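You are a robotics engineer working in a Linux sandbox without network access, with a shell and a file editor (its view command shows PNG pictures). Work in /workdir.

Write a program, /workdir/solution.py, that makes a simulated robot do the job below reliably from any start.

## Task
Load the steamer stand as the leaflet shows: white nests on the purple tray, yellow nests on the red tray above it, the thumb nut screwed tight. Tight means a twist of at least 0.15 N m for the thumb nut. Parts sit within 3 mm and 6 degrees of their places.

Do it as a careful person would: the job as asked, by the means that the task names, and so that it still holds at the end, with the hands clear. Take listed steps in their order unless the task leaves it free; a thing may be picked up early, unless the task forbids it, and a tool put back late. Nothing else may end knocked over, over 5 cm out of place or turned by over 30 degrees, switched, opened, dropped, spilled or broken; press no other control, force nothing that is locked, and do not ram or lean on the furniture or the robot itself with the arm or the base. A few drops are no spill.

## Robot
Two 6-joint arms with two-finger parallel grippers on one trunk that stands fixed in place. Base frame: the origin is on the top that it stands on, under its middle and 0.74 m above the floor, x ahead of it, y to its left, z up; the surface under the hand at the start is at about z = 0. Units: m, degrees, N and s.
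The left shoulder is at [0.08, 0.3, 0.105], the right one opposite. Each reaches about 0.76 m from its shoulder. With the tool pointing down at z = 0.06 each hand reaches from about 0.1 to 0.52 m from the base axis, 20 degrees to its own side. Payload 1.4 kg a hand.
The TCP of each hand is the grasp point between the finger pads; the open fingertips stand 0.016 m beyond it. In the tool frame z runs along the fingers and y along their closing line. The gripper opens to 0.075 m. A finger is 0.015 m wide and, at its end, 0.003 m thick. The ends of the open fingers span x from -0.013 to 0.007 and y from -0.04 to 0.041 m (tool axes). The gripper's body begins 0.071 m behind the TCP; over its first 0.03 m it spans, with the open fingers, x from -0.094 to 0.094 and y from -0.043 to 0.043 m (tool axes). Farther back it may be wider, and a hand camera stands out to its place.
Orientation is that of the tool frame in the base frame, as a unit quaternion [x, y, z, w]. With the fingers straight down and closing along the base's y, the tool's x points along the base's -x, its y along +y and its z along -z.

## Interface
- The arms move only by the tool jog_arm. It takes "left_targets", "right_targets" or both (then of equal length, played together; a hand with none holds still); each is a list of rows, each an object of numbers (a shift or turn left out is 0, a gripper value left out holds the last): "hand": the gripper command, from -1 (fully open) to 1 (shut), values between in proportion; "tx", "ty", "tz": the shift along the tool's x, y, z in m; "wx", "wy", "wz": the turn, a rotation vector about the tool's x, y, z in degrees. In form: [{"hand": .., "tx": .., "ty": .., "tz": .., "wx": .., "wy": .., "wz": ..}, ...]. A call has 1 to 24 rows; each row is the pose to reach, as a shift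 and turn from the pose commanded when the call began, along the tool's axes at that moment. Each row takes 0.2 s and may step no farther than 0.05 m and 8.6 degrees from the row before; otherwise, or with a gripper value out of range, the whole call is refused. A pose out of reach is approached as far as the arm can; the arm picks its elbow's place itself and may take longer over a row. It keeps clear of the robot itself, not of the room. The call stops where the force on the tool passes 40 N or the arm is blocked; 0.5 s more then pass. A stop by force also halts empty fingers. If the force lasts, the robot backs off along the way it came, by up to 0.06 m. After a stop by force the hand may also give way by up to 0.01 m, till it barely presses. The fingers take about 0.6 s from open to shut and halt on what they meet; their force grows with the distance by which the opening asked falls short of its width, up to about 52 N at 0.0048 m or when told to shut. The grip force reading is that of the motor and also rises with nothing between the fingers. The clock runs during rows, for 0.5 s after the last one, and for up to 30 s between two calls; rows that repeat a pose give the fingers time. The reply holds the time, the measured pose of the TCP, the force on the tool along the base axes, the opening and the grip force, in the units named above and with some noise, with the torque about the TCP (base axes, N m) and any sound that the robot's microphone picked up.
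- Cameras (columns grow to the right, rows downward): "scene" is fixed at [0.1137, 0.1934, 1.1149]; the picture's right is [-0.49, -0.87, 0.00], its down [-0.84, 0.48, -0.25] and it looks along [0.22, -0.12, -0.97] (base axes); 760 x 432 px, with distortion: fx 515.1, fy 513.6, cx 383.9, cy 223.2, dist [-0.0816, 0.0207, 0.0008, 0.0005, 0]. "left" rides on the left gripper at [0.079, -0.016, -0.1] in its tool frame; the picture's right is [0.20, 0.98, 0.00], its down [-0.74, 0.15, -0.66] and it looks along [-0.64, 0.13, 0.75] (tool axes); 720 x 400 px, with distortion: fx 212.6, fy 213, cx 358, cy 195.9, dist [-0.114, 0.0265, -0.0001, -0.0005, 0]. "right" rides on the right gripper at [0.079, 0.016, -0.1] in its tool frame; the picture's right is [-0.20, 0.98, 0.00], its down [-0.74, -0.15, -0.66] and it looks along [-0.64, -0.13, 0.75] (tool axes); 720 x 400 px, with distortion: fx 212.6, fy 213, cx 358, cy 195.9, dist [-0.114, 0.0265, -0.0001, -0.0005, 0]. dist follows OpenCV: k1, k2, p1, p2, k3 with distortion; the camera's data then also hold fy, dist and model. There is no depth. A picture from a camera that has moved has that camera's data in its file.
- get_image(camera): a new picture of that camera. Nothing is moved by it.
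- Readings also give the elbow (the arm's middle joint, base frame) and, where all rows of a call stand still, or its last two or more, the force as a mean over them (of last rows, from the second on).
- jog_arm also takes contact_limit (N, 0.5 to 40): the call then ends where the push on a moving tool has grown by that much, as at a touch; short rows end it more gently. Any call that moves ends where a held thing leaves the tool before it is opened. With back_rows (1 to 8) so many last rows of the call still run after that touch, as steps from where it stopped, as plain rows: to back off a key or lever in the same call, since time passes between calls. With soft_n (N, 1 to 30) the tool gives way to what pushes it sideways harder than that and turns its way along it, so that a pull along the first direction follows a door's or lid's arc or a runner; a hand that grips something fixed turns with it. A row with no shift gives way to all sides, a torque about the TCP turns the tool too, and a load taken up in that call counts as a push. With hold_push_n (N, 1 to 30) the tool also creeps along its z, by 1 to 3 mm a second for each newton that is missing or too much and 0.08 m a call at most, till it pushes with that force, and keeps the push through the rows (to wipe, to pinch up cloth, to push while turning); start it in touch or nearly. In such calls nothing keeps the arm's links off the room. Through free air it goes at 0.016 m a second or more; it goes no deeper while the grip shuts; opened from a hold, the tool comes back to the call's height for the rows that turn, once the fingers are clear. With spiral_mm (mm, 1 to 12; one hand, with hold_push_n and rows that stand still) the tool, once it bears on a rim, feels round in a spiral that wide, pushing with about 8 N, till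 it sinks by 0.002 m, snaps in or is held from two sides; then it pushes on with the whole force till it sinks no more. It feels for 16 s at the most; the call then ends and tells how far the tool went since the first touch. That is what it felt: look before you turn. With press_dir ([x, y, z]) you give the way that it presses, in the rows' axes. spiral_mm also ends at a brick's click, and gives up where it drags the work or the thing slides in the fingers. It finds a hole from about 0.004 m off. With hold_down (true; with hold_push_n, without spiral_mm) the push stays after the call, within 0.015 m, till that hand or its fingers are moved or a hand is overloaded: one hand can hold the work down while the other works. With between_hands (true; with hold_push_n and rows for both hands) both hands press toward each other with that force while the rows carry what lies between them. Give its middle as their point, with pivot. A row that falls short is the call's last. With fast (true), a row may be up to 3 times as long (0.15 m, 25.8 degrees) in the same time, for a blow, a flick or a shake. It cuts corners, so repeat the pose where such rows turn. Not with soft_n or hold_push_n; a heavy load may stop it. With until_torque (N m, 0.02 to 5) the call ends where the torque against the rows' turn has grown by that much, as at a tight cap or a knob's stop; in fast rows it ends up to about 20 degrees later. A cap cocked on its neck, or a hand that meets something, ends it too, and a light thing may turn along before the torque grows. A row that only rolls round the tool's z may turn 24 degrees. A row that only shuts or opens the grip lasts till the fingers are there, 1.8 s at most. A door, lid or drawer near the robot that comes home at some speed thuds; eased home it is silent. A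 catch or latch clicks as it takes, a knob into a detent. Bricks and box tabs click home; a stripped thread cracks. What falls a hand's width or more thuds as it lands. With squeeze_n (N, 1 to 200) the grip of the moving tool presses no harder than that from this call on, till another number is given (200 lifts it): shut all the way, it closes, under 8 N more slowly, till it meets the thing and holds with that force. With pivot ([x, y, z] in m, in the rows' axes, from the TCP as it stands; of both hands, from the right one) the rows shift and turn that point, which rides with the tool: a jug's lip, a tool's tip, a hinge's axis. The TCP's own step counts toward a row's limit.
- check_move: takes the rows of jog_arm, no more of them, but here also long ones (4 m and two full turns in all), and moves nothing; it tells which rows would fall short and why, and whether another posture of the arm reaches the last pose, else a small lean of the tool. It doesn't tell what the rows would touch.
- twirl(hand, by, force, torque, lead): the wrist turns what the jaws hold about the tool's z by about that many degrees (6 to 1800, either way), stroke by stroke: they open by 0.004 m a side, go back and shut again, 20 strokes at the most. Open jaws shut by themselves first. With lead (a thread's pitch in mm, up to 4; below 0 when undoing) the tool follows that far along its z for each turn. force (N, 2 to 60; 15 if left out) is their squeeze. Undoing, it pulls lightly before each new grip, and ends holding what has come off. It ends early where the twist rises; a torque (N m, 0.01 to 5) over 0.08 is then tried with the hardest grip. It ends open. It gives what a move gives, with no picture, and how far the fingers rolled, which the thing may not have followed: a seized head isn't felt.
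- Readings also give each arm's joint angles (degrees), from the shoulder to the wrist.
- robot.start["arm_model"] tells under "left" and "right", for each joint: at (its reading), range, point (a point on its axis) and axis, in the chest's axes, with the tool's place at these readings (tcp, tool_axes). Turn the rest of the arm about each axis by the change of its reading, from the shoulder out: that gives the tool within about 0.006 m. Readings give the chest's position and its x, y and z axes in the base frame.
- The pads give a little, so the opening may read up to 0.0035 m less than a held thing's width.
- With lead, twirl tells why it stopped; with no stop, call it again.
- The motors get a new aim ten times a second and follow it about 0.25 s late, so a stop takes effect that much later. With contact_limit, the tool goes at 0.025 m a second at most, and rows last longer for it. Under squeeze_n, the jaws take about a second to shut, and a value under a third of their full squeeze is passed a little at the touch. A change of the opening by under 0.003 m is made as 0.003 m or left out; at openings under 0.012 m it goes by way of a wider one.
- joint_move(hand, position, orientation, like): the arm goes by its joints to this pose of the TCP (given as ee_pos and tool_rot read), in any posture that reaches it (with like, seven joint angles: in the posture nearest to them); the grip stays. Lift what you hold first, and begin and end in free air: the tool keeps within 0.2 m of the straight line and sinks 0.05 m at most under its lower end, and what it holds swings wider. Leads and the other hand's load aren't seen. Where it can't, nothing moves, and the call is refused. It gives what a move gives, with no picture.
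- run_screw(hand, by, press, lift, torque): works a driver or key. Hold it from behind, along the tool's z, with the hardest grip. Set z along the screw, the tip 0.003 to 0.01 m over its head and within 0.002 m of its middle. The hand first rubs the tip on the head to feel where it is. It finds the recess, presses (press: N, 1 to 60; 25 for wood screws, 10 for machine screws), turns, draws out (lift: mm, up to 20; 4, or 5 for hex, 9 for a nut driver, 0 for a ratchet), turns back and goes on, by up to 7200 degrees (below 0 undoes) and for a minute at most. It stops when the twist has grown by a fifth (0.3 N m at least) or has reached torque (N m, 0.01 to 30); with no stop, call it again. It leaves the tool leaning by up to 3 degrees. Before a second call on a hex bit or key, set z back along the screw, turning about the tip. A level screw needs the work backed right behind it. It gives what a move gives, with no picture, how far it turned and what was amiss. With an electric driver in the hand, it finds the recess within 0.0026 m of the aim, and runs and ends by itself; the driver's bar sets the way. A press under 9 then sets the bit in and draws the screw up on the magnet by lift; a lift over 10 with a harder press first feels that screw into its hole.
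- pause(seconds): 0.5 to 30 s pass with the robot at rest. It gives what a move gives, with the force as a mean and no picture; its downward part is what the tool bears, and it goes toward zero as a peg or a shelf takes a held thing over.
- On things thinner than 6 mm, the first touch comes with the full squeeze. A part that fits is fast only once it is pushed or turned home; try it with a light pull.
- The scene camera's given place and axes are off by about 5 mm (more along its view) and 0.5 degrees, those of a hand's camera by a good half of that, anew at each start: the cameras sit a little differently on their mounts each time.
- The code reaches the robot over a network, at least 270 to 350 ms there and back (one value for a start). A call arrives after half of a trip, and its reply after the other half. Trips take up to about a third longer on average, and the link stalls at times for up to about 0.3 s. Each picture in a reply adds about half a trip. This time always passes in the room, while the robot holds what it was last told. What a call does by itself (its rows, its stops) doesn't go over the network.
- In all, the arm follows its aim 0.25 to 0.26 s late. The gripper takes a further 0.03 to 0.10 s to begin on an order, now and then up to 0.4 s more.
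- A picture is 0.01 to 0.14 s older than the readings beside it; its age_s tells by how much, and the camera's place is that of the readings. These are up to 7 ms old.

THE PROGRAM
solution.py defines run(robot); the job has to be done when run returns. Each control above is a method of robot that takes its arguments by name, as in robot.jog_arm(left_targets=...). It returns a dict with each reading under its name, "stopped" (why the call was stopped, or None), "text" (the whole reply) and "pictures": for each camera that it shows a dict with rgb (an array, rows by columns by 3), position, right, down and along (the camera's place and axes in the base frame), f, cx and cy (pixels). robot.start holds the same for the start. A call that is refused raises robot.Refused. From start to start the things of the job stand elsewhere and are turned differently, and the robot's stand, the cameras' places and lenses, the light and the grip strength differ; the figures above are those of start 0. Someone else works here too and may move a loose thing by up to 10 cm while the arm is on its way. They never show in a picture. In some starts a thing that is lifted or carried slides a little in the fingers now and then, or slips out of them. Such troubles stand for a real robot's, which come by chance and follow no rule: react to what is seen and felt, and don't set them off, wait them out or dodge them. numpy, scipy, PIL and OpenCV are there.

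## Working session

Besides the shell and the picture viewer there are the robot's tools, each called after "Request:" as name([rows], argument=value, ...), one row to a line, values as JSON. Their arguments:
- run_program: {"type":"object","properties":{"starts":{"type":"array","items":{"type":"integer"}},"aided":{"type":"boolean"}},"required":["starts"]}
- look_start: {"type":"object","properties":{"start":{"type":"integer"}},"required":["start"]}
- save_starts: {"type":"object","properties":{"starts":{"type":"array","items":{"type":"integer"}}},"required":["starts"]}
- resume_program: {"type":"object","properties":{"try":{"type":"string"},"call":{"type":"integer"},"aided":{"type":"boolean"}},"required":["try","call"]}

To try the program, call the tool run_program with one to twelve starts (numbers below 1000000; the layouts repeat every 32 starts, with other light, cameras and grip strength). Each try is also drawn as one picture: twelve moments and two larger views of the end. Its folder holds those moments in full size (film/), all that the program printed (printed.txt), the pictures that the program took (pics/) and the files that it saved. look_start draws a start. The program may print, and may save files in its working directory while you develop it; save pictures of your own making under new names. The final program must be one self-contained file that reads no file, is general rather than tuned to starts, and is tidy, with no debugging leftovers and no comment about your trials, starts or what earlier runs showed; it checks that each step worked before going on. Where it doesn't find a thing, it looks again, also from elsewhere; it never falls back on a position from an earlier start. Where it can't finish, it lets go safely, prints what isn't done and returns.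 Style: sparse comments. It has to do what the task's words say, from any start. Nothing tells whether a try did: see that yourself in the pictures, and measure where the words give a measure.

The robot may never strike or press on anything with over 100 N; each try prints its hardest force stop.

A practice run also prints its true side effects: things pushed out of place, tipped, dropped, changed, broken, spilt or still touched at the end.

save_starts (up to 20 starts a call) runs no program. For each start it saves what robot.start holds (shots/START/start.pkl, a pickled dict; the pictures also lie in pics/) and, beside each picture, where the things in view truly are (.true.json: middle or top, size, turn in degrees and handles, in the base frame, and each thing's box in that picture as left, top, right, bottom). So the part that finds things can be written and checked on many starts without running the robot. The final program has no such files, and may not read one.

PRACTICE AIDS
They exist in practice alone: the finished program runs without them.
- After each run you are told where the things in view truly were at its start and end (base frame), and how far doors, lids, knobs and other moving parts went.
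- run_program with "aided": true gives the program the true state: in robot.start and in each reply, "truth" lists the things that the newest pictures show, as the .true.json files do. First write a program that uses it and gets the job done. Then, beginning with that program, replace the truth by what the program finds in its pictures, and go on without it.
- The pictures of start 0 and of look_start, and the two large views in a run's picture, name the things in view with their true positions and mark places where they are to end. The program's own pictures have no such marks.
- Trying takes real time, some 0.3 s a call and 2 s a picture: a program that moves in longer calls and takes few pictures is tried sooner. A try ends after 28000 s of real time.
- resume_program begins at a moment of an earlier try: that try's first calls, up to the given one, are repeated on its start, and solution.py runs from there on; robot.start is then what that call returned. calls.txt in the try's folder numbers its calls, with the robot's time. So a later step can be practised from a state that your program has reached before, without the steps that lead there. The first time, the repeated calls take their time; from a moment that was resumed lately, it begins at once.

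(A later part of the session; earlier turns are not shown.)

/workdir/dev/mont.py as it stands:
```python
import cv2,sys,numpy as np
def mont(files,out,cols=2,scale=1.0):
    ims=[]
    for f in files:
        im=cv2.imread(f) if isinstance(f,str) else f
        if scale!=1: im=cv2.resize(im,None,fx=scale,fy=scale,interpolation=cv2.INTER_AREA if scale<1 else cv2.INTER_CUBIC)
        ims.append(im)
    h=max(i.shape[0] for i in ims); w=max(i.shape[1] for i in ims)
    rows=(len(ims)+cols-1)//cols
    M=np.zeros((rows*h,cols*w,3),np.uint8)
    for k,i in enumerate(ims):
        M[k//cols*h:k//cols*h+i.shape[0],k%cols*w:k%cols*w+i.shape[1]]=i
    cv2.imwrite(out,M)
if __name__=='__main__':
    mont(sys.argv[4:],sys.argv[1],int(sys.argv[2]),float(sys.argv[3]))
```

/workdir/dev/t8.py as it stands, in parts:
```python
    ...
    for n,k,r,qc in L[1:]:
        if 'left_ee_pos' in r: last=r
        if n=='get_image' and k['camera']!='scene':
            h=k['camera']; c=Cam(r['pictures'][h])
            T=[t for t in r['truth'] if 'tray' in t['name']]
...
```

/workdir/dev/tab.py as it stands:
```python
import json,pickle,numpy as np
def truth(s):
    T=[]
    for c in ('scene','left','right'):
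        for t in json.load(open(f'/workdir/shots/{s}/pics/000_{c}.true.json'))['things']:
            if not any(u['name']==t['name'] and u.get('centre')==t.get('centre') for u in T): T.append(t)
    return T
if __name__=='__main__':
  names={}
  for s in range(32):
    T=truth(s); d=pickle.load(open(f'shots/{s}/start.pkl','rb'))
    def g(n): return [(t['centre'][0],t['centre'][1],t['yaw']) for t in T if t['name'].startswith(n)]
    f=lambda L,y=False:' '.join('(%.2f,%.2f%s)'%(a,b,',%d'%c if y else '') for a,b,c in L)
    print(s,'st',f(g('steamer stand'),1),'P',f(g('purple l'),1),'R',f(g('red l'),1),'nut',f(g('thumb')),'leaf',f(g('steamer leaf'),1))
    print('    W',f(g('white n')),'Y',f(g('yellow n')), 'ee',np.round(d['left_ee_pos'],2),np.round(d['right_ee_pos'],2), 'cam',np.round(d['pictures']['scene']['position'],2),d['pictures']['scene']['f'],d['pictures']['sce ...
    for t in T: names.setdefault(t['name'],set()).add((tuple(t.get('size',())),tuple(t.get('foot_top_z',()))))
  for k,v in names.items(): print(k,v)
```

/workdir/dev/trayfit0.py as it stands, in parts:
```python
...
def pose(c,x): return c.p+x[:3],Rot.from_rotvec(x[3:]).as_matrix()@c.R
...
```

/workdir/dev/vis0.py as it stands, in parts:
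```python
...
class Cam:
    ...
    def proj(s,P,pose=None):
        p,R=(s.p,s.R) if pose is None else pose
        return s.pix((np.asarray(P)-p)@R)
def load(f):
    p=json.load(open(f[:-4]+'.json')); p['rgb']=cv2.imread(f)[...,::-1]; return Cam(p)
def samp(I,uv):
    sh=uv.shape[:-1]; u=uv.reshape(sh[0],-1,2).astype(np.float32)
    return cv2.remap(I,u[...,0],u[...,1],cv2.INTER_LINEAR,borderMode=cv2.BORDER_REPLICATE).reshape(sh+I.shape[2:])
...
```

View /workdir/dev/m1.png

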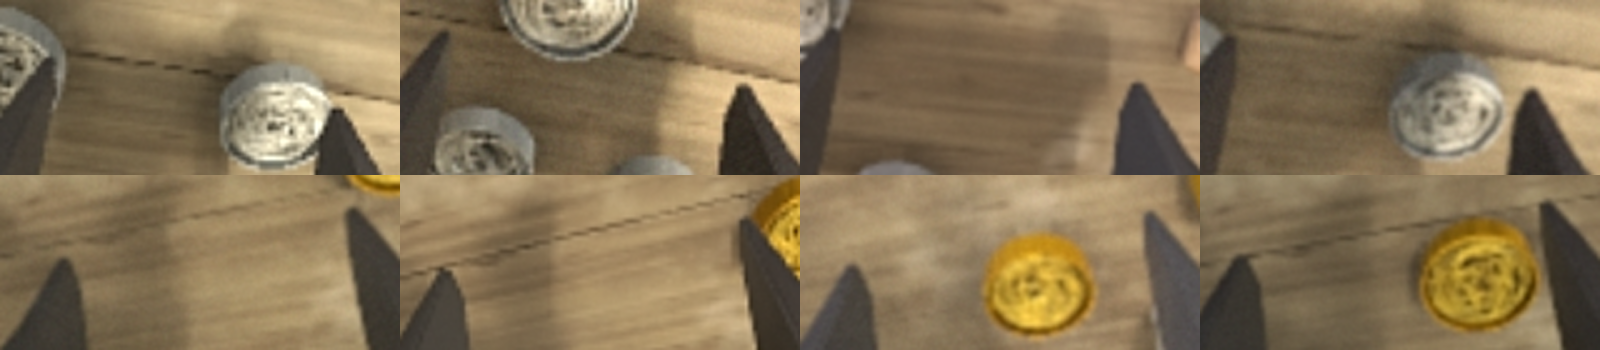

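```bash
cd /workdir
cd dev; cat > t10.py <<'E'
from vis0 import *
from mont import mont
L=pickle.load(open('/workdir/runs/008_start27/log.pkl','rb')); G={}
for n,k,r,qc in L[1:]:
    if 'left_ee_pos' in r: last=r
    if n=='get_image' and k['camera']!='scene':
        h=k['camera']; G.setdefault((h,round(last[h+'_width'],2)),[]).append((r['pictures'][h]['rgb'],last[h+'_width']))
I=[]
for key in [k for k in sorted(G) if k[0]=='left'][1:]:
    im=np.mean([g[0] for g in G[key]],0); print(key,[g[1] for g in G[key]])
    im=(255*(im/255)**.6).astype(np.uint8)[130:400,170:530,::-1]
    im=cv2.resize(im,None,fx=2,fy=2,interpolation=cv2.INTER_CUBIC)
    for x in range(180,530,20):
        cv2.putText(im,str(x),((x-170)*2-12,10),0,.35,(0,255,255),1)
        for y in range(140,400,20): cv2.circle(im,((x-170)*2,(y-130)*2),1,(0,255,255),-1)
    for y in range(140,400,20): cv2.putText(im,str(y),(0,(y-130)*2+4),0,.35,(0,255,255),1)
    I.append(im)
mont([I[0],I[2]],'m1.png',2)
E
python3 t10.py
```

```text
('left', 0.03) [0.026, 0.026, 0.0266]
('left', 0.06) [0.056, 0.056, 0.0566]
('left', 0.07) [0.075, 0.075, 0.0747]
```

View /workdir/dev/m1.png

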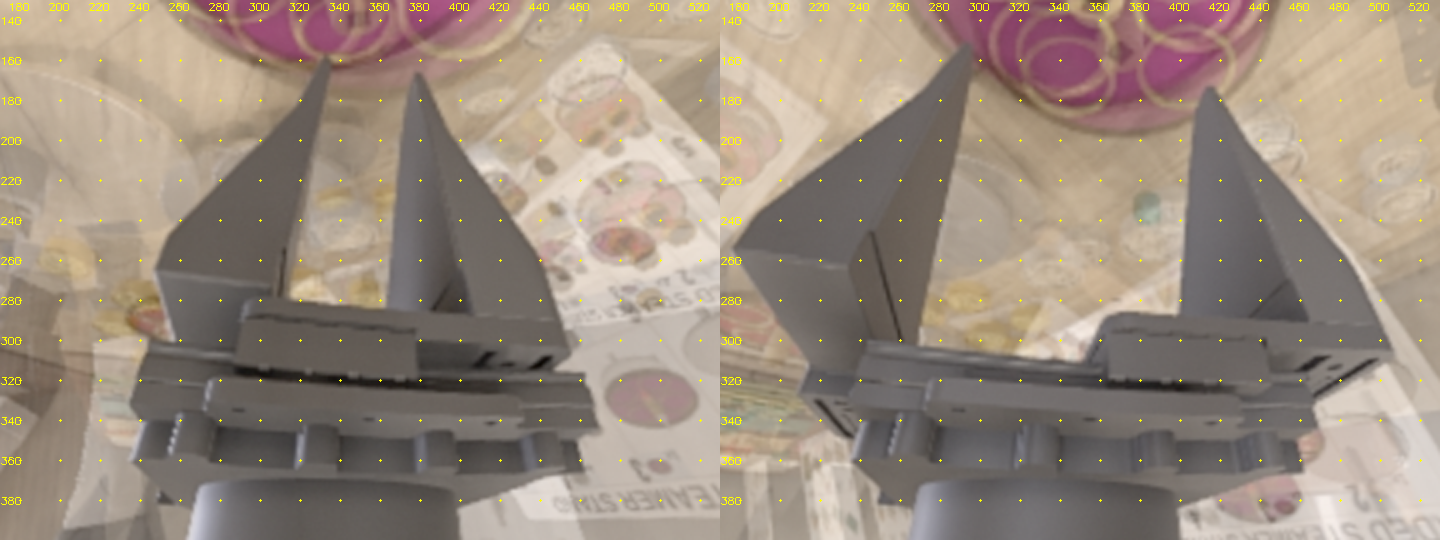

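```bash
cd /workdir/dev; cat > t11.py <<'E'
from vis0 import *
np.set_printoptions(suppress=True,linewidth=200,precision=1)
def toolcam(d,h):
    c=Cam(d['pictures'][h]); R=Rot.from_quat(d[h+'_tool_rot']).as_matrix(); p=np.array(d[h+'_ee_pos'])
    c.p=R.T@(c.p-p); c.R=R.T@c.R; return c
if __name__=='__main__':
  d=pickle.load(open('/workdir/shots/27/start.pkl','rb')); c=toolcam(d,'left')
  for n,sg,a,b in [('A tip',-1,(333,158),(294,152)),('A out',-1,(248,265),(177,254)),('A in',-1,(306,272),(235,262)),('A knee',-1,(255,245),(187,237)),('A slit',-1,(313,253),(247,245)),('B tip',1,(379,166),(415,173)),('B base',1,(455,307),(506,307)),('B knee',1,(438,255),(485,260)),('B rack',1,(293,283),(364,289)),('B rack2',1,(378,299),(445,302))]:
    r=least_squares(lambda X:np.r_[c.proj(X+[0,sg*.013,0])-a,c.proj(X+[0,sg*.0375,0])-b],[0,0,-.03]); print(n,r.x*1000,r.fun)
  P=np.array([[toolcam(pickle.load(open(f'/workdir/shots/{s}/start.pkl','rb')),h).p for h in('left','right')] for s in range(32)]); print(P.mean(0)*1000,P.std(0)*1000)
  print({(pickle.load(open(f'/workdir/shots/{s}/start.pkl','rb'))['pictures']['right']['cx'],tuple(pickle.load(open(f'/workdir/shots/{s}/start.pkl','rb'))['pictures']['right']['dist'])) for s in range(32)})
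  for s in (0,4,9): print(pickle.load(open(f'/workdir/shots/{s}/start.pkl','rb'))['arm_model']['right']['point'][0])
E
python3 t11.py
cat > t12.py <<'E'
from vis0 import *
from tab import truth
np.set_printoptions(suppress=True,linewidth=200,precision=0)
for s in range(0,32,2):
    c=load(f'/workdir/shots/{s}/pics/000_scene.png')
    g=np.stack(np.meshgrid(np.arange(.1,.55,.01),np.arange(-.5,.5,.01),[0]),-1).reshape(-1,1,3)
    out=[np.median(samp(c.rgb,c.proj(g))[:,0],0)]
    for h in ('left','right'):
        k=load(f'/workdir/shots/{s}/pics/000_{h}.png'); out.append(np.median(k.rgb[:170,100:620].reshape(-1,3),0))
    print(s,*out)
for s in (3,15):
  L=pickle.load(open(f'/workdir/runs/008_start{s}/log.pkl','rb'))
  print([tuple(int(v) for v in np.median(r['pictures']['left']['rgb'][385:,300:370].reshape(-1,3),0)) for n,k,r,qc in L[1:] if n=='get_image' and k['camera']=='left'])
from mont import mont
I=[]
for s in range(32):
    c=load(f'/workdir/shots/{s}/pics/000_scene.png'); T=truth(s); row=[]
    for nm in ('white n','yellow n','thumb','steamer stand'):
        t=[t for t in T if t['name'].startswith(nm)][0]; w=.12 if 'stand' in nm else .05
        g=np.stack(np.meshgrid(np.linspace(-w,w,96),np.linspace(-w,w,96),[0]),-1)[:,:,0]+np.array(t['centre'])*[1,1,0]+[0,0,.03 if 'stand' in nm else .01]
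        row.append(samp(c.rgb,c.proj(g))[...,::-1].astype(np.uint8))
    I.append(np.hstack(row))
mont(I,'m1.png',4)
E
python3 t12.py
```

```text
A tip [ 7.3 -4.4 15.8] [-0.1  0.3  0.1 -0.3]
A out [  9.3 -26.8 -63.7] [ 0. -0. -0.  0.]
A in [  9.   -7.  -63.2] [ 0.  -0.2 -0.   0.2]
A knee [ 10.9 -26.6 -56.9] [-0.2  1.2  0.2 -1.2]
A slit [  8.7  -5.8 -55.3] [-0.1  0.6  0.1 -0.6]
B tip [ 9.2 -1.  13.1] [-0.   0.2  0.  -0.2]
B base [  5.   24.7 -69.8] [ 0.  -0.7 -0.   0.8]
B knee [  9.1  21.  -49.5] [-0.   0.2  0.  -0.2]
B rack [  8.2 -36.7 -67.2] [ 0.1 -0.7 -0.1  0.8]
B rack2 [ 11.8  -8.3 -71.4] [ 0.  -0.5 -0.   0.5]
[[  78.7  -16.3 -100.3]
 [  78.7   16.3  -99.7]] [[0.4 0.3 0.2]
 [1.1 1.  0.2]]
{(358.0, (np.float64(-0.114), np.float64(0.0265), np.float64(-0.0001), np.float64(-0.0005), np.float64(0.0)))}
[0.06, -0.3, -0.0409]
[0.06, -0.3, -0.0409]
[0.06, -0.3, -0.0409]
0 [152. 139. 109.] [132. 106.  99.] [153. 134. 101.]
2 [152. 123.  87.] [151. 119.  82.] [146. 115.  74.]
4 [161. 131.  94.] [165. 150. 125.] [133. 109.  80.]
6 [179. 156. 119.] [179. 156. 117.] [169. 152. 118.]
8 [144. 121.  87.] [166. 139.  97.] [137. 116.  82.]
10 [182. 151. 109.] [180. 146. 103.] [151. 128.  92.]
12 [158. 131.  97.] [170. 129. 119.] [168. 152. 117.]
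14 [144. 120.  89.] [147. 135. 103.] [139. 119.  91.]
16 [159. 141. 110.] [193. 168. 129.] [161. 141. 105.]
18 [161. 130.  91.] [161. 125. 107.] [140. 111.  72.]
20 [146. 127.  95.] [144. 116.  90.] [161. 135. 100.]
22 [138. 117.  91.] [123.  93.  81.] [129. 107.  83.]
24 [161. 134.  95.] [154. 130.  92.] [125. 100.  70.]
26 [154. 131.  96.] [172. 145. 109.] [143. 123.  86.]
28 [218. 182. 135.] [185. 151. 112.] [164. 140. 103.]
30 [149. 124.  94.] [160. 122. 110.] [142. 122.  91.]
[(62, 61, 58), (57, 57, 54), (55, 53, 49), (51, 48, 42), (51, 49, 43), (51, 49, 43), (48, 46, 41), (49, 47, 41), (44, 41, 36), (50, 47, 42), (49, 47, 42), (54, 51, 46)]
[(39, 35, 30), (36, 32, 28), (35, 31, 27), (42, 38, 33), (40, 36, 31), (38, 34, 29), (36, 32, 28), (40, 37, 34), (45, 43, 39), (35, 32, 28), (39, 35, 30), (41, 36, 32)]
```

View /workdir/dev/m1.png

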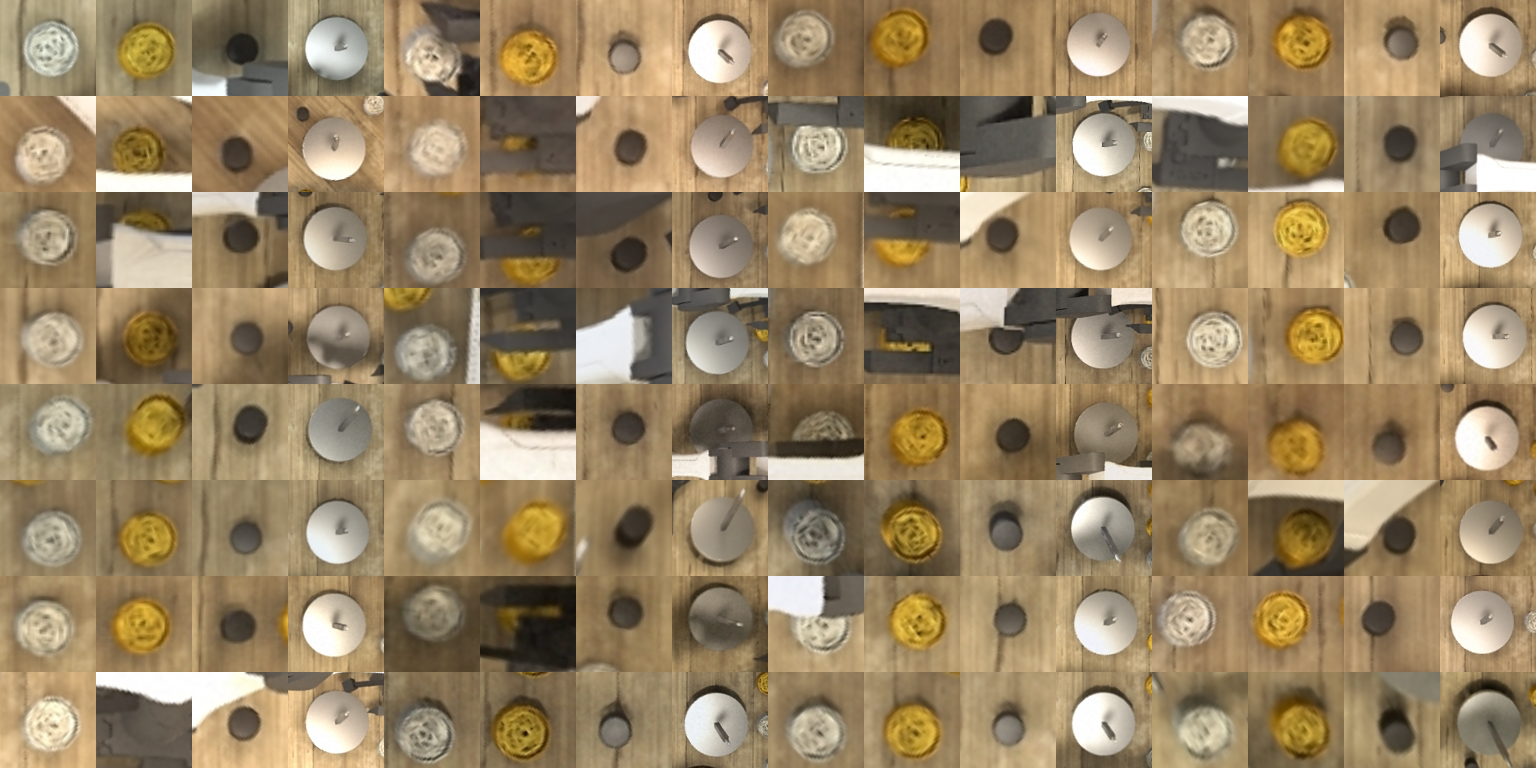

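```bash
cd /workdir; ls -la . dev runs; cat dev/base.py
```

```text
.:
total 40
drwxr-xr-x  7 agent agent 4096 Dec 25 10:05 .
drwxr-xr-x 22 root  root  4096 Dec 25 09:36 ..
drwxr-xr-x  2 agent agent 4096 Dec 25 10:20 dev
drwxr-xr-x  2 agent agent 4096 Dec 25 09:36 pics
drwxr-xr-x 11 agent agent 4096 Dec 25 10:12 runs
drwxr-xr-x 34 agent agent 4096 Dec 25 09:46 shots
-rw-r--r--  1 agent agent 5509 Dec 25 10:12 solution.py
drwxr-xr-x  3 agent agent 4096 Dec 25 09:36 start0

dev:
total 11812
drwxr-xr-x 2 agent agent    4096 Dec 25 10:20 .
drwxr-xr-x 7 agent agent    4096 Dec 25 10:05 ..
-rw-r--r-- 1 agent agent    3868 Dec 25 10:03 base.py
-rw-r--r-- 1 agent agent    2197 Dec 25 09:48 kin.py
-rw-r--r-- 1 agent agent 1790490 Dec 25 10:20 m1.png
-rw-r--r-- 1 agent agent 3832383 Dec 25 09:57 m2.png
-rw-r--r-- 1 agent agent 2882029 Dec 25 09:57 m3.png
-rw-r--r-- 1 agent agent 3404880 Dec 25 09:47 m4.png
-rw-r--r-- 1 agent agent     661 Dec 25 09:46 mont.py
-rw-r--r-- 1 agent agent     419 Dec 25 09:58 t1.py
-rw-r--r-- 1 agent agent     931 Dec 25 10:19 t10.py
-rw-r--r-- 1 agent agent    1318 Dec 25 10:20 t11.py
-rw-r--r-- 1 agent agent    1283 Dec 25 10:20 t12.py
-rw-r--r-- 1 agent agent     454 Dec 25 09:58 t2.pkl
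-rw-r--r-- 1 agent agent    3000 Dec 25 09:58 t2.py
-rw-r--r-- 1 agent agent    1184 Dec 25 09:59 t3.py
-rw-r--r-- 1 agent agent     577 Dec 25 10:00 t4.pkl
-rw-r--r-- 1 agent agent    3404 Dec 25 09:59 t4.py
-rw-r--r-- 1 agent agent     890 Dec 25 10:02 t5.py
-rw-r--r-- 1 agent agent     827 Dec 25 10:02 t6.py
-rw-r--r-- 1 agent agent     510 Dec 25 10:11 t7.py
-rw-r--r-- 1 agent agent   82289 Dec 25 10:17 t8.pkl
-rw-r--r-- 1 agent agent    1205 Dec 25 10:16 t8.py
-rw-r--r-- 1 agent agent    2464 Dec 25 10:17 t9.py
-rw-r--r-- 1 agent agent    1174 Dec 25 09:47 tab.py
-rw-r--r-- 1 agent agent    2086 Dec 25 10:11 trayfit0.py
-rw-r--r-- 1 agent agent    1756 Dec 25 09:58 vis0.py

runs:
total 44
drwxr-xr-x 11 agent agent 4096 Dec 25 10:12 .
drwxr-xr-x  7 agent agent 4096 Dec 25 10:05 ..
drwxr-xr-x  3 agent agent 4096 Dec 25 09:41 002_start1
drwxr-xr-x  4 agent agent 4096 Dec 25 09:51 004_start20
drwxr-xr-x  4 agent agent 4096 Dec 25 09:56 005_start20
drwxr-xr-x  4 agent agent 4096 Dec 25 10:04 006_start3
drwxr-xr-x  4 agent agent 4096 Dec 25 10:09 007_start3
drwxr-xr-x  4 agent agent 4096 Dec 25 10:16 008_start15
drwxr-xr-x  4 agent agent 4096 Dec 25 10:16 008_start27
drwxr-xr-x  4 agent agent 4096 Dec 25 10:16 008_start3
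drwxr-xr-x  4 agent agent 4096 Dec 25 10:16 008_start30
import numpy as np, pickle, cv2, time
from scipy.spatial.transform import Rotation as Rot
np.set_printoptions(suppress=True,linewidth=200,precision=2)
IDX=[0,1,3,4,5,6]
def toolR(az,tilt,roll=0):
    D=np.diag([-1.,1,-1])
    return Rot.from_euler('z',az,degrees=True).as_matrix()@Rot.from_euler('y',-tilt,degrees=True).as_matrix()@D@Rot.from_euler('z',roll,degrees=True).as_matrix()
class Kin:
    def __init__(s,m,chest):
        s.q0=np.radians(np.array(m['at'])[IDX]); s.lim=np.radians(np.array(m['range'])[IDX])
        s.pt=np.array(m['point'])[IDX]+chest; s.ax=np.array(m['axis'])[IDX]; s.ax/=np.linalg.norm(s.ax,axis=1)[:,None]
        s.p=np.array(m['tcp'])+chest; s.R=Rot.from_matrix(np.array(m['tool_axes']).T).as_matrix()
    def fk(s,q,jac=False):
        R=np.eye(3);t=np.zeros(3);P=[];A=[]
        for i in range(6):
            P.append(R@s.pt[i]+t);A.append(R@s.ax[i])
            r=cv2.Rodrigues(s.ax[i]*(q[i]-s.q0[i]))[0]
            t=t+R@(s.pt[i]-r@s.pt[i]);R=R@r
        p=R@s.p+t;R=R@s.R
        if not jac: return p,R
        P=np.array(P);A=np.array(A)
        return p,R,np.vstack([np.cross(A,p-P).T,A.T]),P
    def ik(s,p,R,q=None):
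        q=s.q0.copy() if q is None else q.copy()
        for it in range(60):
            p1,R1,J,_=s.fk(q,True)
            e=np.r_[p-p1,Rot.from_matrix(R@R1.T).as_rotvec()]
            if np.abs(e).max()<1e-6: break
            d=np.linalg.solve(J.T@J+1e-5*np.eye(6),J.T@e)
            q+=d*min(1,0.4/np.abs(d).max())
        return q,np.abs(e).max()
    def ok(s,p,R,m=3):
        q,e=s.ik(p,R); return q if e<1e-4 and (q>s.lim[:,0]+np.radians(m)).all() and (q<s.lim[:,1]-np.radians(m)).all() else None
class Bot:
    def __init__(s,robot):
        s.r=robot; s.last=robot.start; s.log=[('start',{},robot.start,None)]
        s.K={h:Kin(robot.start['arm_model'][h],np.array(robot.start['chest position'])) for h in ('left','right')}
        s.qc={h:s.K[h].q0.copy() for h in s.K}
    def pose(s,h): return np.array(s.last[h+'_ee_pos']),Rot.from_quat(s.last[h+'_tool_rot']).as_matrix()
    def q(s,h): return s.K[h].ik(*s.pose(h),np.radians(np.array(s.last[h+'_joint angles'])[IDX]))[0]
    def call(s,n,**k):
        r=getattr(s.r,n)(**k)
        if 'left_ee_pos' in r: s.last=r
        ex={a:b for a,b in r.items() if not a.startswith(('left_','right_','chest','left joints','right joints')) and a not in ('text','truth','pictures','t','taken') and b}
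        if ex: print('  !',n,ex)
        s.log.append((n,k,r,dict(s.qc))); return r
    def sync(s,h,p,R):
        s.qc[h]=s.K[h].ik(np.array(p),R)[0]
        return s.call('joint_move',hand=h,position=[float(v) for v in p],orientation=[float(v) for v in Rot.from_matrix(R).as_quat()])
    def rows(s,h,Q,hand=None,**k):
        while len(Q):
            p0,R0=s.K[h].fk(s.qc[h]); rows=[]
            for q in Q[:24]:
                p,R=s.K[h].fk(q); row=dict(zip(('tx','ty','tz','wx','wy','wz'),map(float,np.r_[R0.T@(p-p0),Rot.from_matrix(R0.T@R).as_rotvec(degrees=True)])))
                if hand is not None: row['hand']=hand
                rows.append(row)
            s.qc[h]=q; Q=Q[24:]
            r=s.call('jog_arm',**{h+'_targets':rows},**k)
        return r
    def goq(s,h,q,hold=0,step=.035,**k):
        q0=s.qc[h]; n=1
        while True:
            Q=[q0+(q-q0)*i/n for i in range(n+1)]; F=[s.K[h].fk(x) for x in Q]
            if all(np.linalg.norm(a[0]-b[0])<step and Rot.from_matrix(a[1].T@b[1]).magnitude()<.14 for a,b in zip(F,F[1:])): break
            n+=1
        return s.rows(h,Q[1:]+[q]*hold,**k)
    def go(s,h,p,R,**k):
        q=s.K[h].ok(np.array(p),R,0); assert q is not None,(p,R)
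        return s.goq(h,q,**k)
    def snap(s,c): return s.call('get_image',camera=c)
    def save(s): pickle.dump(s.log,open('log.pkl','wb'))
def find(r,n): return [np.array(t['centre']) for t in r['truth'] if t['name'].startswith(n)]
```

```bash
cd /workdir; cat dev/vis0.py dev/trayfit0.py; cat dev/t9.py; cat solution.py | tail -80
```

```text
import numpy as np,cv2,json,pickle
from scipy.spatial.transform import Rotation as Rot
from scipy.optimize import least_squares
class Cam:
    def __init__(s,p):
        s.rgb=p['rgb'].astype(np.float32); s.f=np.array([p['f'],p.get('fy',p['f'])]); s.c=np.array([p['cx'],p['cy']]); s.k=np.array(p.get('dist',[0]*5),float)
        s.R=Rot.from_matrix(np.array([p['right'],p['down'],p['along']]).T).as_matrix(); s.p=np.array(p['position'],float)
    def pix(s,X):
        x=X[...,0]/X[...,2];y=X[...,1]/X[...,2];r=x*x+y*y;k=s.k
        g=1+r*(k[0]+r*(k[1]+r*k[4]))
        return np.stack([x*g+2*k[2]*x*y+k[3]*(r+2*x*x),y*g+k[2]*(r+2*y*y)+2*k[3]*x*y],-1)*s.f+s.c
    def proj(s,P,pose=None):
        p,R=(s.p,s.R) if pose is None else pose
        return s.pix((np.asarray(P)-p)@R)
def load(f):
    p=json.load(open(f[:-4]+'.json')); p['rgb']=cv2.imread(f)[...,::-1]; return Cam(p)
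def samp(I,uv):
    sh=uv.shape[:-1]; u=uv.reshape(sh[0],-1,2).astype(np.float32)
    return cv2.remap(I,u[...,0],u[...,1],cv2.INTER_LINEAR,borderMode=cv2.BORDER_REPLICATE).reshape(sh+I.shape[2:])
def circ(c,r,z,n=48):
    a=np.arange(n)*2*np.pi/n; return np.c_[c[0]+r*np.cos(a),c[1]+r*np.sin(a),np.full(n,z)]
def draw(cam,pts,pose=None,box=None,k=4,flip=True):
    im=cv2.resize(cam.rgb[...,::-1].clip(0,255).astype(np.uint8),None,fx=k,fy=k,interpolation=cv2.INTER_CUBIC)
    U=[]
    for P in pts:
        uv=cam.proj(P,pose); U.append(uv)
        for u in uv:
            if np.abs(u).max()<3000: cv2.circle(im,tuple(np.round((u+.5)*k-.5).astype(int)),1,(0,255,0),-1)
    if box is None:
        U=np.vstack(U); box=np.r_[U.min(0)-15,U.max(0)+15]
    b=(np.clip(box,0,2000)*k).astype(int); im=im[b[1]:b[3],b[0]:b[2]]
    return cv2.rotate(im,cv2.ROTATE_180) if flip else im
from vis0 import *
np.set_printoptions(suppress=True,linewidth=200,precision=2)
Z=np.array([0,0,1.])
def rings(O,y0,r,z,n=40):
    a=np.arange(n)*2*np.pi/n; d=np.c_[np.cos(a),np.sin(a),0*a]
    return np.vstack([O+[.058*np.cos(y0+k*np.pi/2),.058*np.sin(y0+k*np.pi/2),z]+r*d for k in range(4)]),np.tile(d,(4,1))
def pose(c,x): return c.p+x[:3],Rot.from_rotvec(x[3:]).as_matrix()@c.R
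def fit(c,O,yaw):
    F=c.rgb[...,1]/(c.rgb[...,0]+5); dist=np.linalg.norm(c.p-O); sg=max(.8,.25/dist)
    F=cv2.GaussianBlur(F,(0,0),sg)-cv2.GaussianBlur(F,(0,0),4*sg)
    P,_=rings(O,yaw,.0314,.008,24); best=(-9,)
    for w in (-3,0,3):
      for sc in (-.008,0,.008):
        x=np.r_[c.R[:,2]*sc,c.R[:,2]*np.radians(w)]; uv=c.proj(P,pose(c,x))
        g=np.stack(np.meshgrid(np.arange(-30,31,1.5),np.arange(-30,31,1.5)),-1).reshape(-1,1,2)
        s=samp(F,uv[None]+g).mean(1); k=s.argmax()
        if s[k]>best[0]: best=(s[k],x,uv+g[k])
    x=least_squares(lambda x:np.r_[(c.proj(P,pose(c,x))-best[2]).ravel(),x[:3]*100,x[3:]*20],best[1]).x
    F=c.rgb[...,0]-c.rgb[...,1]
    def model(x):
        ps=pose(c,x); out=[]
        for r,sg in ((.029,-1),(.0338,1)):
            P,N=rings(O,yaw,r,.005); N=N*sg
            P[:,2]+=(((ps[0]-P)*N).sum(1)<0)*.0038
            uv=c.proj(P,ps); t=c.proj(P+1e-4*np.cross(Z,N),ps)-uv
            n=np.c_[t[:,1],-t[:,0]]; n/=np.linalg.norm(n,axis=1)[:,None]
            n*=np.sign(((c.proj(P+1e-4*N,ps)-uv)*n).sum(1))[:,None]; out.append((uv,n))
        return np.vstack([o[0] for o in out]),np.vstack([o[1] for o in out])
    for L in (6,5,4,3,2,2):
        uv,n=model(x); o=np.arange(-L,L+.01,.125)
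        g=samp(F,uv[:,None]+n[:,None]*(o+.6)[None,:,None])-samp(F,uv[:,None]+n[:,None]*(o-.6)[None,:,None])
        g=cv2.GaussianBlur(g,(15,1),3)
        k=g.argmax(1); ok=(g.max(1)>6)&(k>0)&(k<len(o)-1)&(uv[:,1]>3)&(uv[:,0]>3)&(uv[:,0]<716)
        ob=uv+n*o[k][:,None]
        r=least_squares(lambda x:(((model(x)[0]-ob)*n).sum(1))[ok],x,loss='cauchy',f_scale=L/6,x_scale=.001,max_nfev=6); x=r.x
    return x,np.median(np.abs(r.fun)),ok.sum(),r.jac.T@r.jac
from trayfit0 import *
from kin import Kin,IDX
D=pickle.load(open('t8.pkl','rb'))
def sk(v): return np.array([[0,-v[2],v[1]],[v[2],0,-v[0]],[-v[1],v[0],0]])
def design(K,o,parts):
    p,R,J,P=K.fk(o['q'],True); cp=o['cp']; A=J[3:].T; cols=[];pr=[]
    tw=lambda a,pt: np.r_[np.cross(a,cp-pt),a]
    if 'j' in parts:
        for i in range(6): cols.append(tw(A[i],P[i])); pr.append(np.radians(2.5))
    if 't' in parts:
        for i in range(3): cols.append(np.r_[R[:,i],0,0,0]); pr.append(.006)
    if 'r' in parts:
        for i in range(3): cols.append(tw(R[:,i],p)); pr.append(np.radians(1))
    if 'b' in parts:
        for i in range(3): cols.append(np.r_[np.eye(3)[i],0,0,0]); pr.append(.005)
    if 'B' in parts:
        for i in range(3): cols.append(tw(np.eye(3)[i],P[0])); pr.append(np.radians(1))
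    if 'g' in parts:
        ms=[(1.5,(P[1]+P[2])/2,1),(1.,(P[2]+P[3])/2,2),(.9,P[4],3),(.7,p-.1*R[:,2],5)]
        for i in (1,2,3):
            tau=sum(np.cross(c-P[i],[0,0,-9.8*m])@A[i] for m,c,j in ms if j>=i)
            cols.append(tw(A[i],P[i])*tau); pr.append(np.radians(.3 if i<3 else 1))
    if 's' in parts:
        for i in range(6): cols.append(tw(A[i],P[i])*(o['q'][i]-K.q0[i])); pr.append(.02)
    return np.array(cols).T,np.array(pr)
for parts in ('tr','jt','jtr','jtb','jtg','jts','jtbB','jtgs','jtbBg','jtrbBgs'):
    E=[];ths=[]
    for key,obs in D.items():
        K=Kin(obs[0]['model'],np.array([0,0,.105])); A=[];y=[];names=sorted({(o['name'],tuple(o['O'])) for o in obs})
        for o in obs:
            M,pr=design(K,o,parts); ex=np.zeros((6,3*len(names))); j=3*names.index((o['name'],tuple(o['O'])))
            ex[0,j]=ex[1,j+1]=1; ex[:,j+2]=np.r_[np.cross(Z,o['cp']-o['O']),Z]
            T=np.eye(6); T[:3,3:]=-sk(o['O']-o['cp']); W=np.diag([1/.0004]*3+[1/np.radians(.15)]*3)@T
            A.append(W@np.c_[M,ex]); y.append(W@o['x'])
        pr=np.r_[pr,[.0003,.0003,.005]*len(names)]
        def solve(I): 
            a=np.vstack([A[i] for i in I]+[np.diag(1/pr)]); return np.linalg.lstsq(a,np.r_[np.concatenate([y[i] for i in I]),0*pr],rcond=None)[0]
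        for i in range(len(obs)):
            th=solve([j for j in range(len(obs)) if j!=i]); E.append((y[i]-A[i]@th)*[.4,.4,.4,.15,.15,.15])
        ths.append(solve(range(len(obs)))[:len(pr)-3*len(names)]*1000)
    E=np.array(E); print(parts,'LOO rms',np.sqrt((E**2).mean(0)),'med',np.median(np.abs(E),0))
    if parts in('jtg','jtbBg'): print(np.array(ths).round(1))
            t=t+R@(s.pt[i]-r@s.pt[i]);R=R@r
        p=R@s.p+t;R=R@s.R
        if not jac: return p,R
        P=np.array(P);A=np.array(A)
        return p,R,np.vstack([np.cross(A,p-P).T,A.T]),P
    def ik(s,p,R,q=None):
        q=s.q0.copy() if q is None else q.copy()
        for it in range(60):
            p1,R1,J,_=s.fk(q,True)
            e=np.r_[p-p1,Rot.from_matrix(R@R1.T).as_rotvec()]
            if np.abs(e).max()<1e-6: break
            d=np.linalg.solve(J.T@J+1e-5*np.eye(6),J.T@e)
            q+=d*min(1,0.4/np.abs(d).max())
        return q,np.abs(e).max()
    def ok(s,p,R,m=3):
        q,e=s.ik(p,R); return q if e<1e-4 and (q>s.lim[:,0]+np.radians(m)).all() and (q<s.lim[:,1]-np.radians(m)).all() else None
class Bot:
    def __init__(s,robot):
        s.r=robot; s.last=robot.start; s.log=[('start',{},robot.start,None)]
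        s.K={h:Kin(robot.start['arm_model'][h],np.array(robot.start['chest position'])) for h in ('left','right')}
        s.qc={h:s.K[h].q0.copy() for h in s.K}
    def pose(s,h): return np.array(s.last[h+'_ee_pos']),Rot.from_quat(s.last[h+'_tool_rot']).as_matrix()
    def q(s,h): return s.K[h].ik(*s.pose(h),np.radians(np.array(s.last[h+'_joint angles'])[IDX]))[0]
    def call(s,n,**k):
        r=getattr(s.r,n)(**k)
        if 'left_ee_pos' in r: s.last=r
        ex={a:b for a,b in r.items() if not a.startswith(('left_','right_','chest','left joints','right joints')) and a not in ('text','truth','pictures','t','taken') and b}
        if ex: print('  !',n,ex)
        s.log.append((n,k,r,dict(s.qc))); return r
    def sync(s,h,p,R):
        s.qc[h]=s.K[h].ik(np.array(p),R)[0]
        return s.call('joint_move',hand=h,position=[float(v) for v in p],orientation=[float(v) for v in Rot.from_matrix(R).as_quat()])
    def rows(s,h,Q,hand=None,**k):
        while len(Q):
            p0,R0=s.K[h].fk(s.qc[h]); rows=[]
            for q in Q[:24]:
                p,R=s.K[h].fk(q); row=dict(zip(('tx','ty','tz','wx','wy','wz'),map(float,np.r_[R0.T@(p-p0),Rot.from_matrix(R0.T@R).as_rotvec(degrees=True)])))
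                if hand is not None: row['hand']=hand
                rows.append(row)
            s.qc[h]=q; Q=Q[24:]
            r=s.call('jog_arm',**{h+'_targets':rows},**k)
        return r
    def goq(s,h,q,hold=0,step=.035,**k):
        q0=s.qc[h]; n=1
        while True:
            Q=[q0+(q-q0)*i/n for i in range(n+1)]; F=[s.K[h].fk(x) for x in Q]
            if all(np.linalg.norm(a[0]-b[0])<step and Rot.from_matrix(a[1].T@b[1]).magnitude()<.14 for a,b in zip(F,F[1:])): break
            n+=1
        return s.rows(h,Q[1:]+[q]*hold,**k)
    def go(s,h,p,R,**k):
        q=s.K[h].ok(np.array(p),R,0); assert q is not None,(p,R)
        return s.goq(h,q,**k)
    def snap(s,c): return s.call('get_image',camera=c)
    def save(s): pickle.dump(s.log,open('log.pkl','wb'))
def find(r,n): return [np.array(t['centre']) for t in r['truth'] if t['name'].startswith(n)]
def run(robot):
    b=Bot(robot); rs=np.random.RandomState(1)
    b.sync('left',[.3,.35,.2],toolR(12,20)); b.sync('right',[.3,-.35,.2],toolR(-12,20))
    b.goq('left',b.qc['left']+np.radians([-40,0,0,0,0,0])); b.goq('right',b.qc['right']+np.radians([-40,0,0,0,0,0]))
    r=b.snap('scene'); T=find(r,'purple l')+find(r,'red l'); S=find(r,'steamer stand')[0]
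    for h,sg in (('left',1),('right',-1)):
        K=b.K[h]; home=b.qc[h].copy()
        def clear(q):
            p,R=K.fk(q); P=p+np.array([[0,0,.016],[0,.04,.016],[0,-.04,.016],[.079,0,-.1],[0,.07,-.06],[0,-.07,-.06],[0,0,-.07]])@R.T
            d=np.linalg.norm(P[:,:2]-S[:2],axis=1)
            return (P[:,2]>np.where(d<.07,.175,.075)).all() and (P[:,0]<.5).all() and np.linalg.norm(P[3,:2]-[.06,.3*sg])>.13 and (P[:,0]>.13).all() and ((P[:,1]<.45)|(P[:,2]>.13)).all()
        n=0
        for it in range(5000):
            t=T[n%2]*[1,1,0]; az=np.degrees(np.arctan2(t[1]-.3*sg,t[0]-.06))
            if it%200==199: T=T[::-1]
            R=toolR(az+rs.uniform(-40,40),rs.uniform(-5,35),rs.uniform(-40,40))
            up=np.radians(rs.uniform(12,28)); d=np.array([-.64,.13*sg,.75])*np.cos(up)-np.array([-.74,.15*sg,-.66])*np.sin(up)
            p=t-R@(np.array([.079,-.016*sg,-.1])+d*rs.uniform(.17,.3))
            if p[2]<.07: continue
            q=K.ok(p,R)
            if q is None or not all(clear(b.qc[h]+(q-b.qc[h])*u) for u in np.linspace(0,1,25)): continue
            b.goq(h,q,hold=3,step=.045,hand=[-1,-.5,.3,1][n%4]); b.snap(h); n+=1
            if n==12: break
        q=b.qc[h].copy(); q[1:]=home[1:]; b.goq(h,q,step=.045); b.goq(h,home,step=.045)
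    b.save()
```

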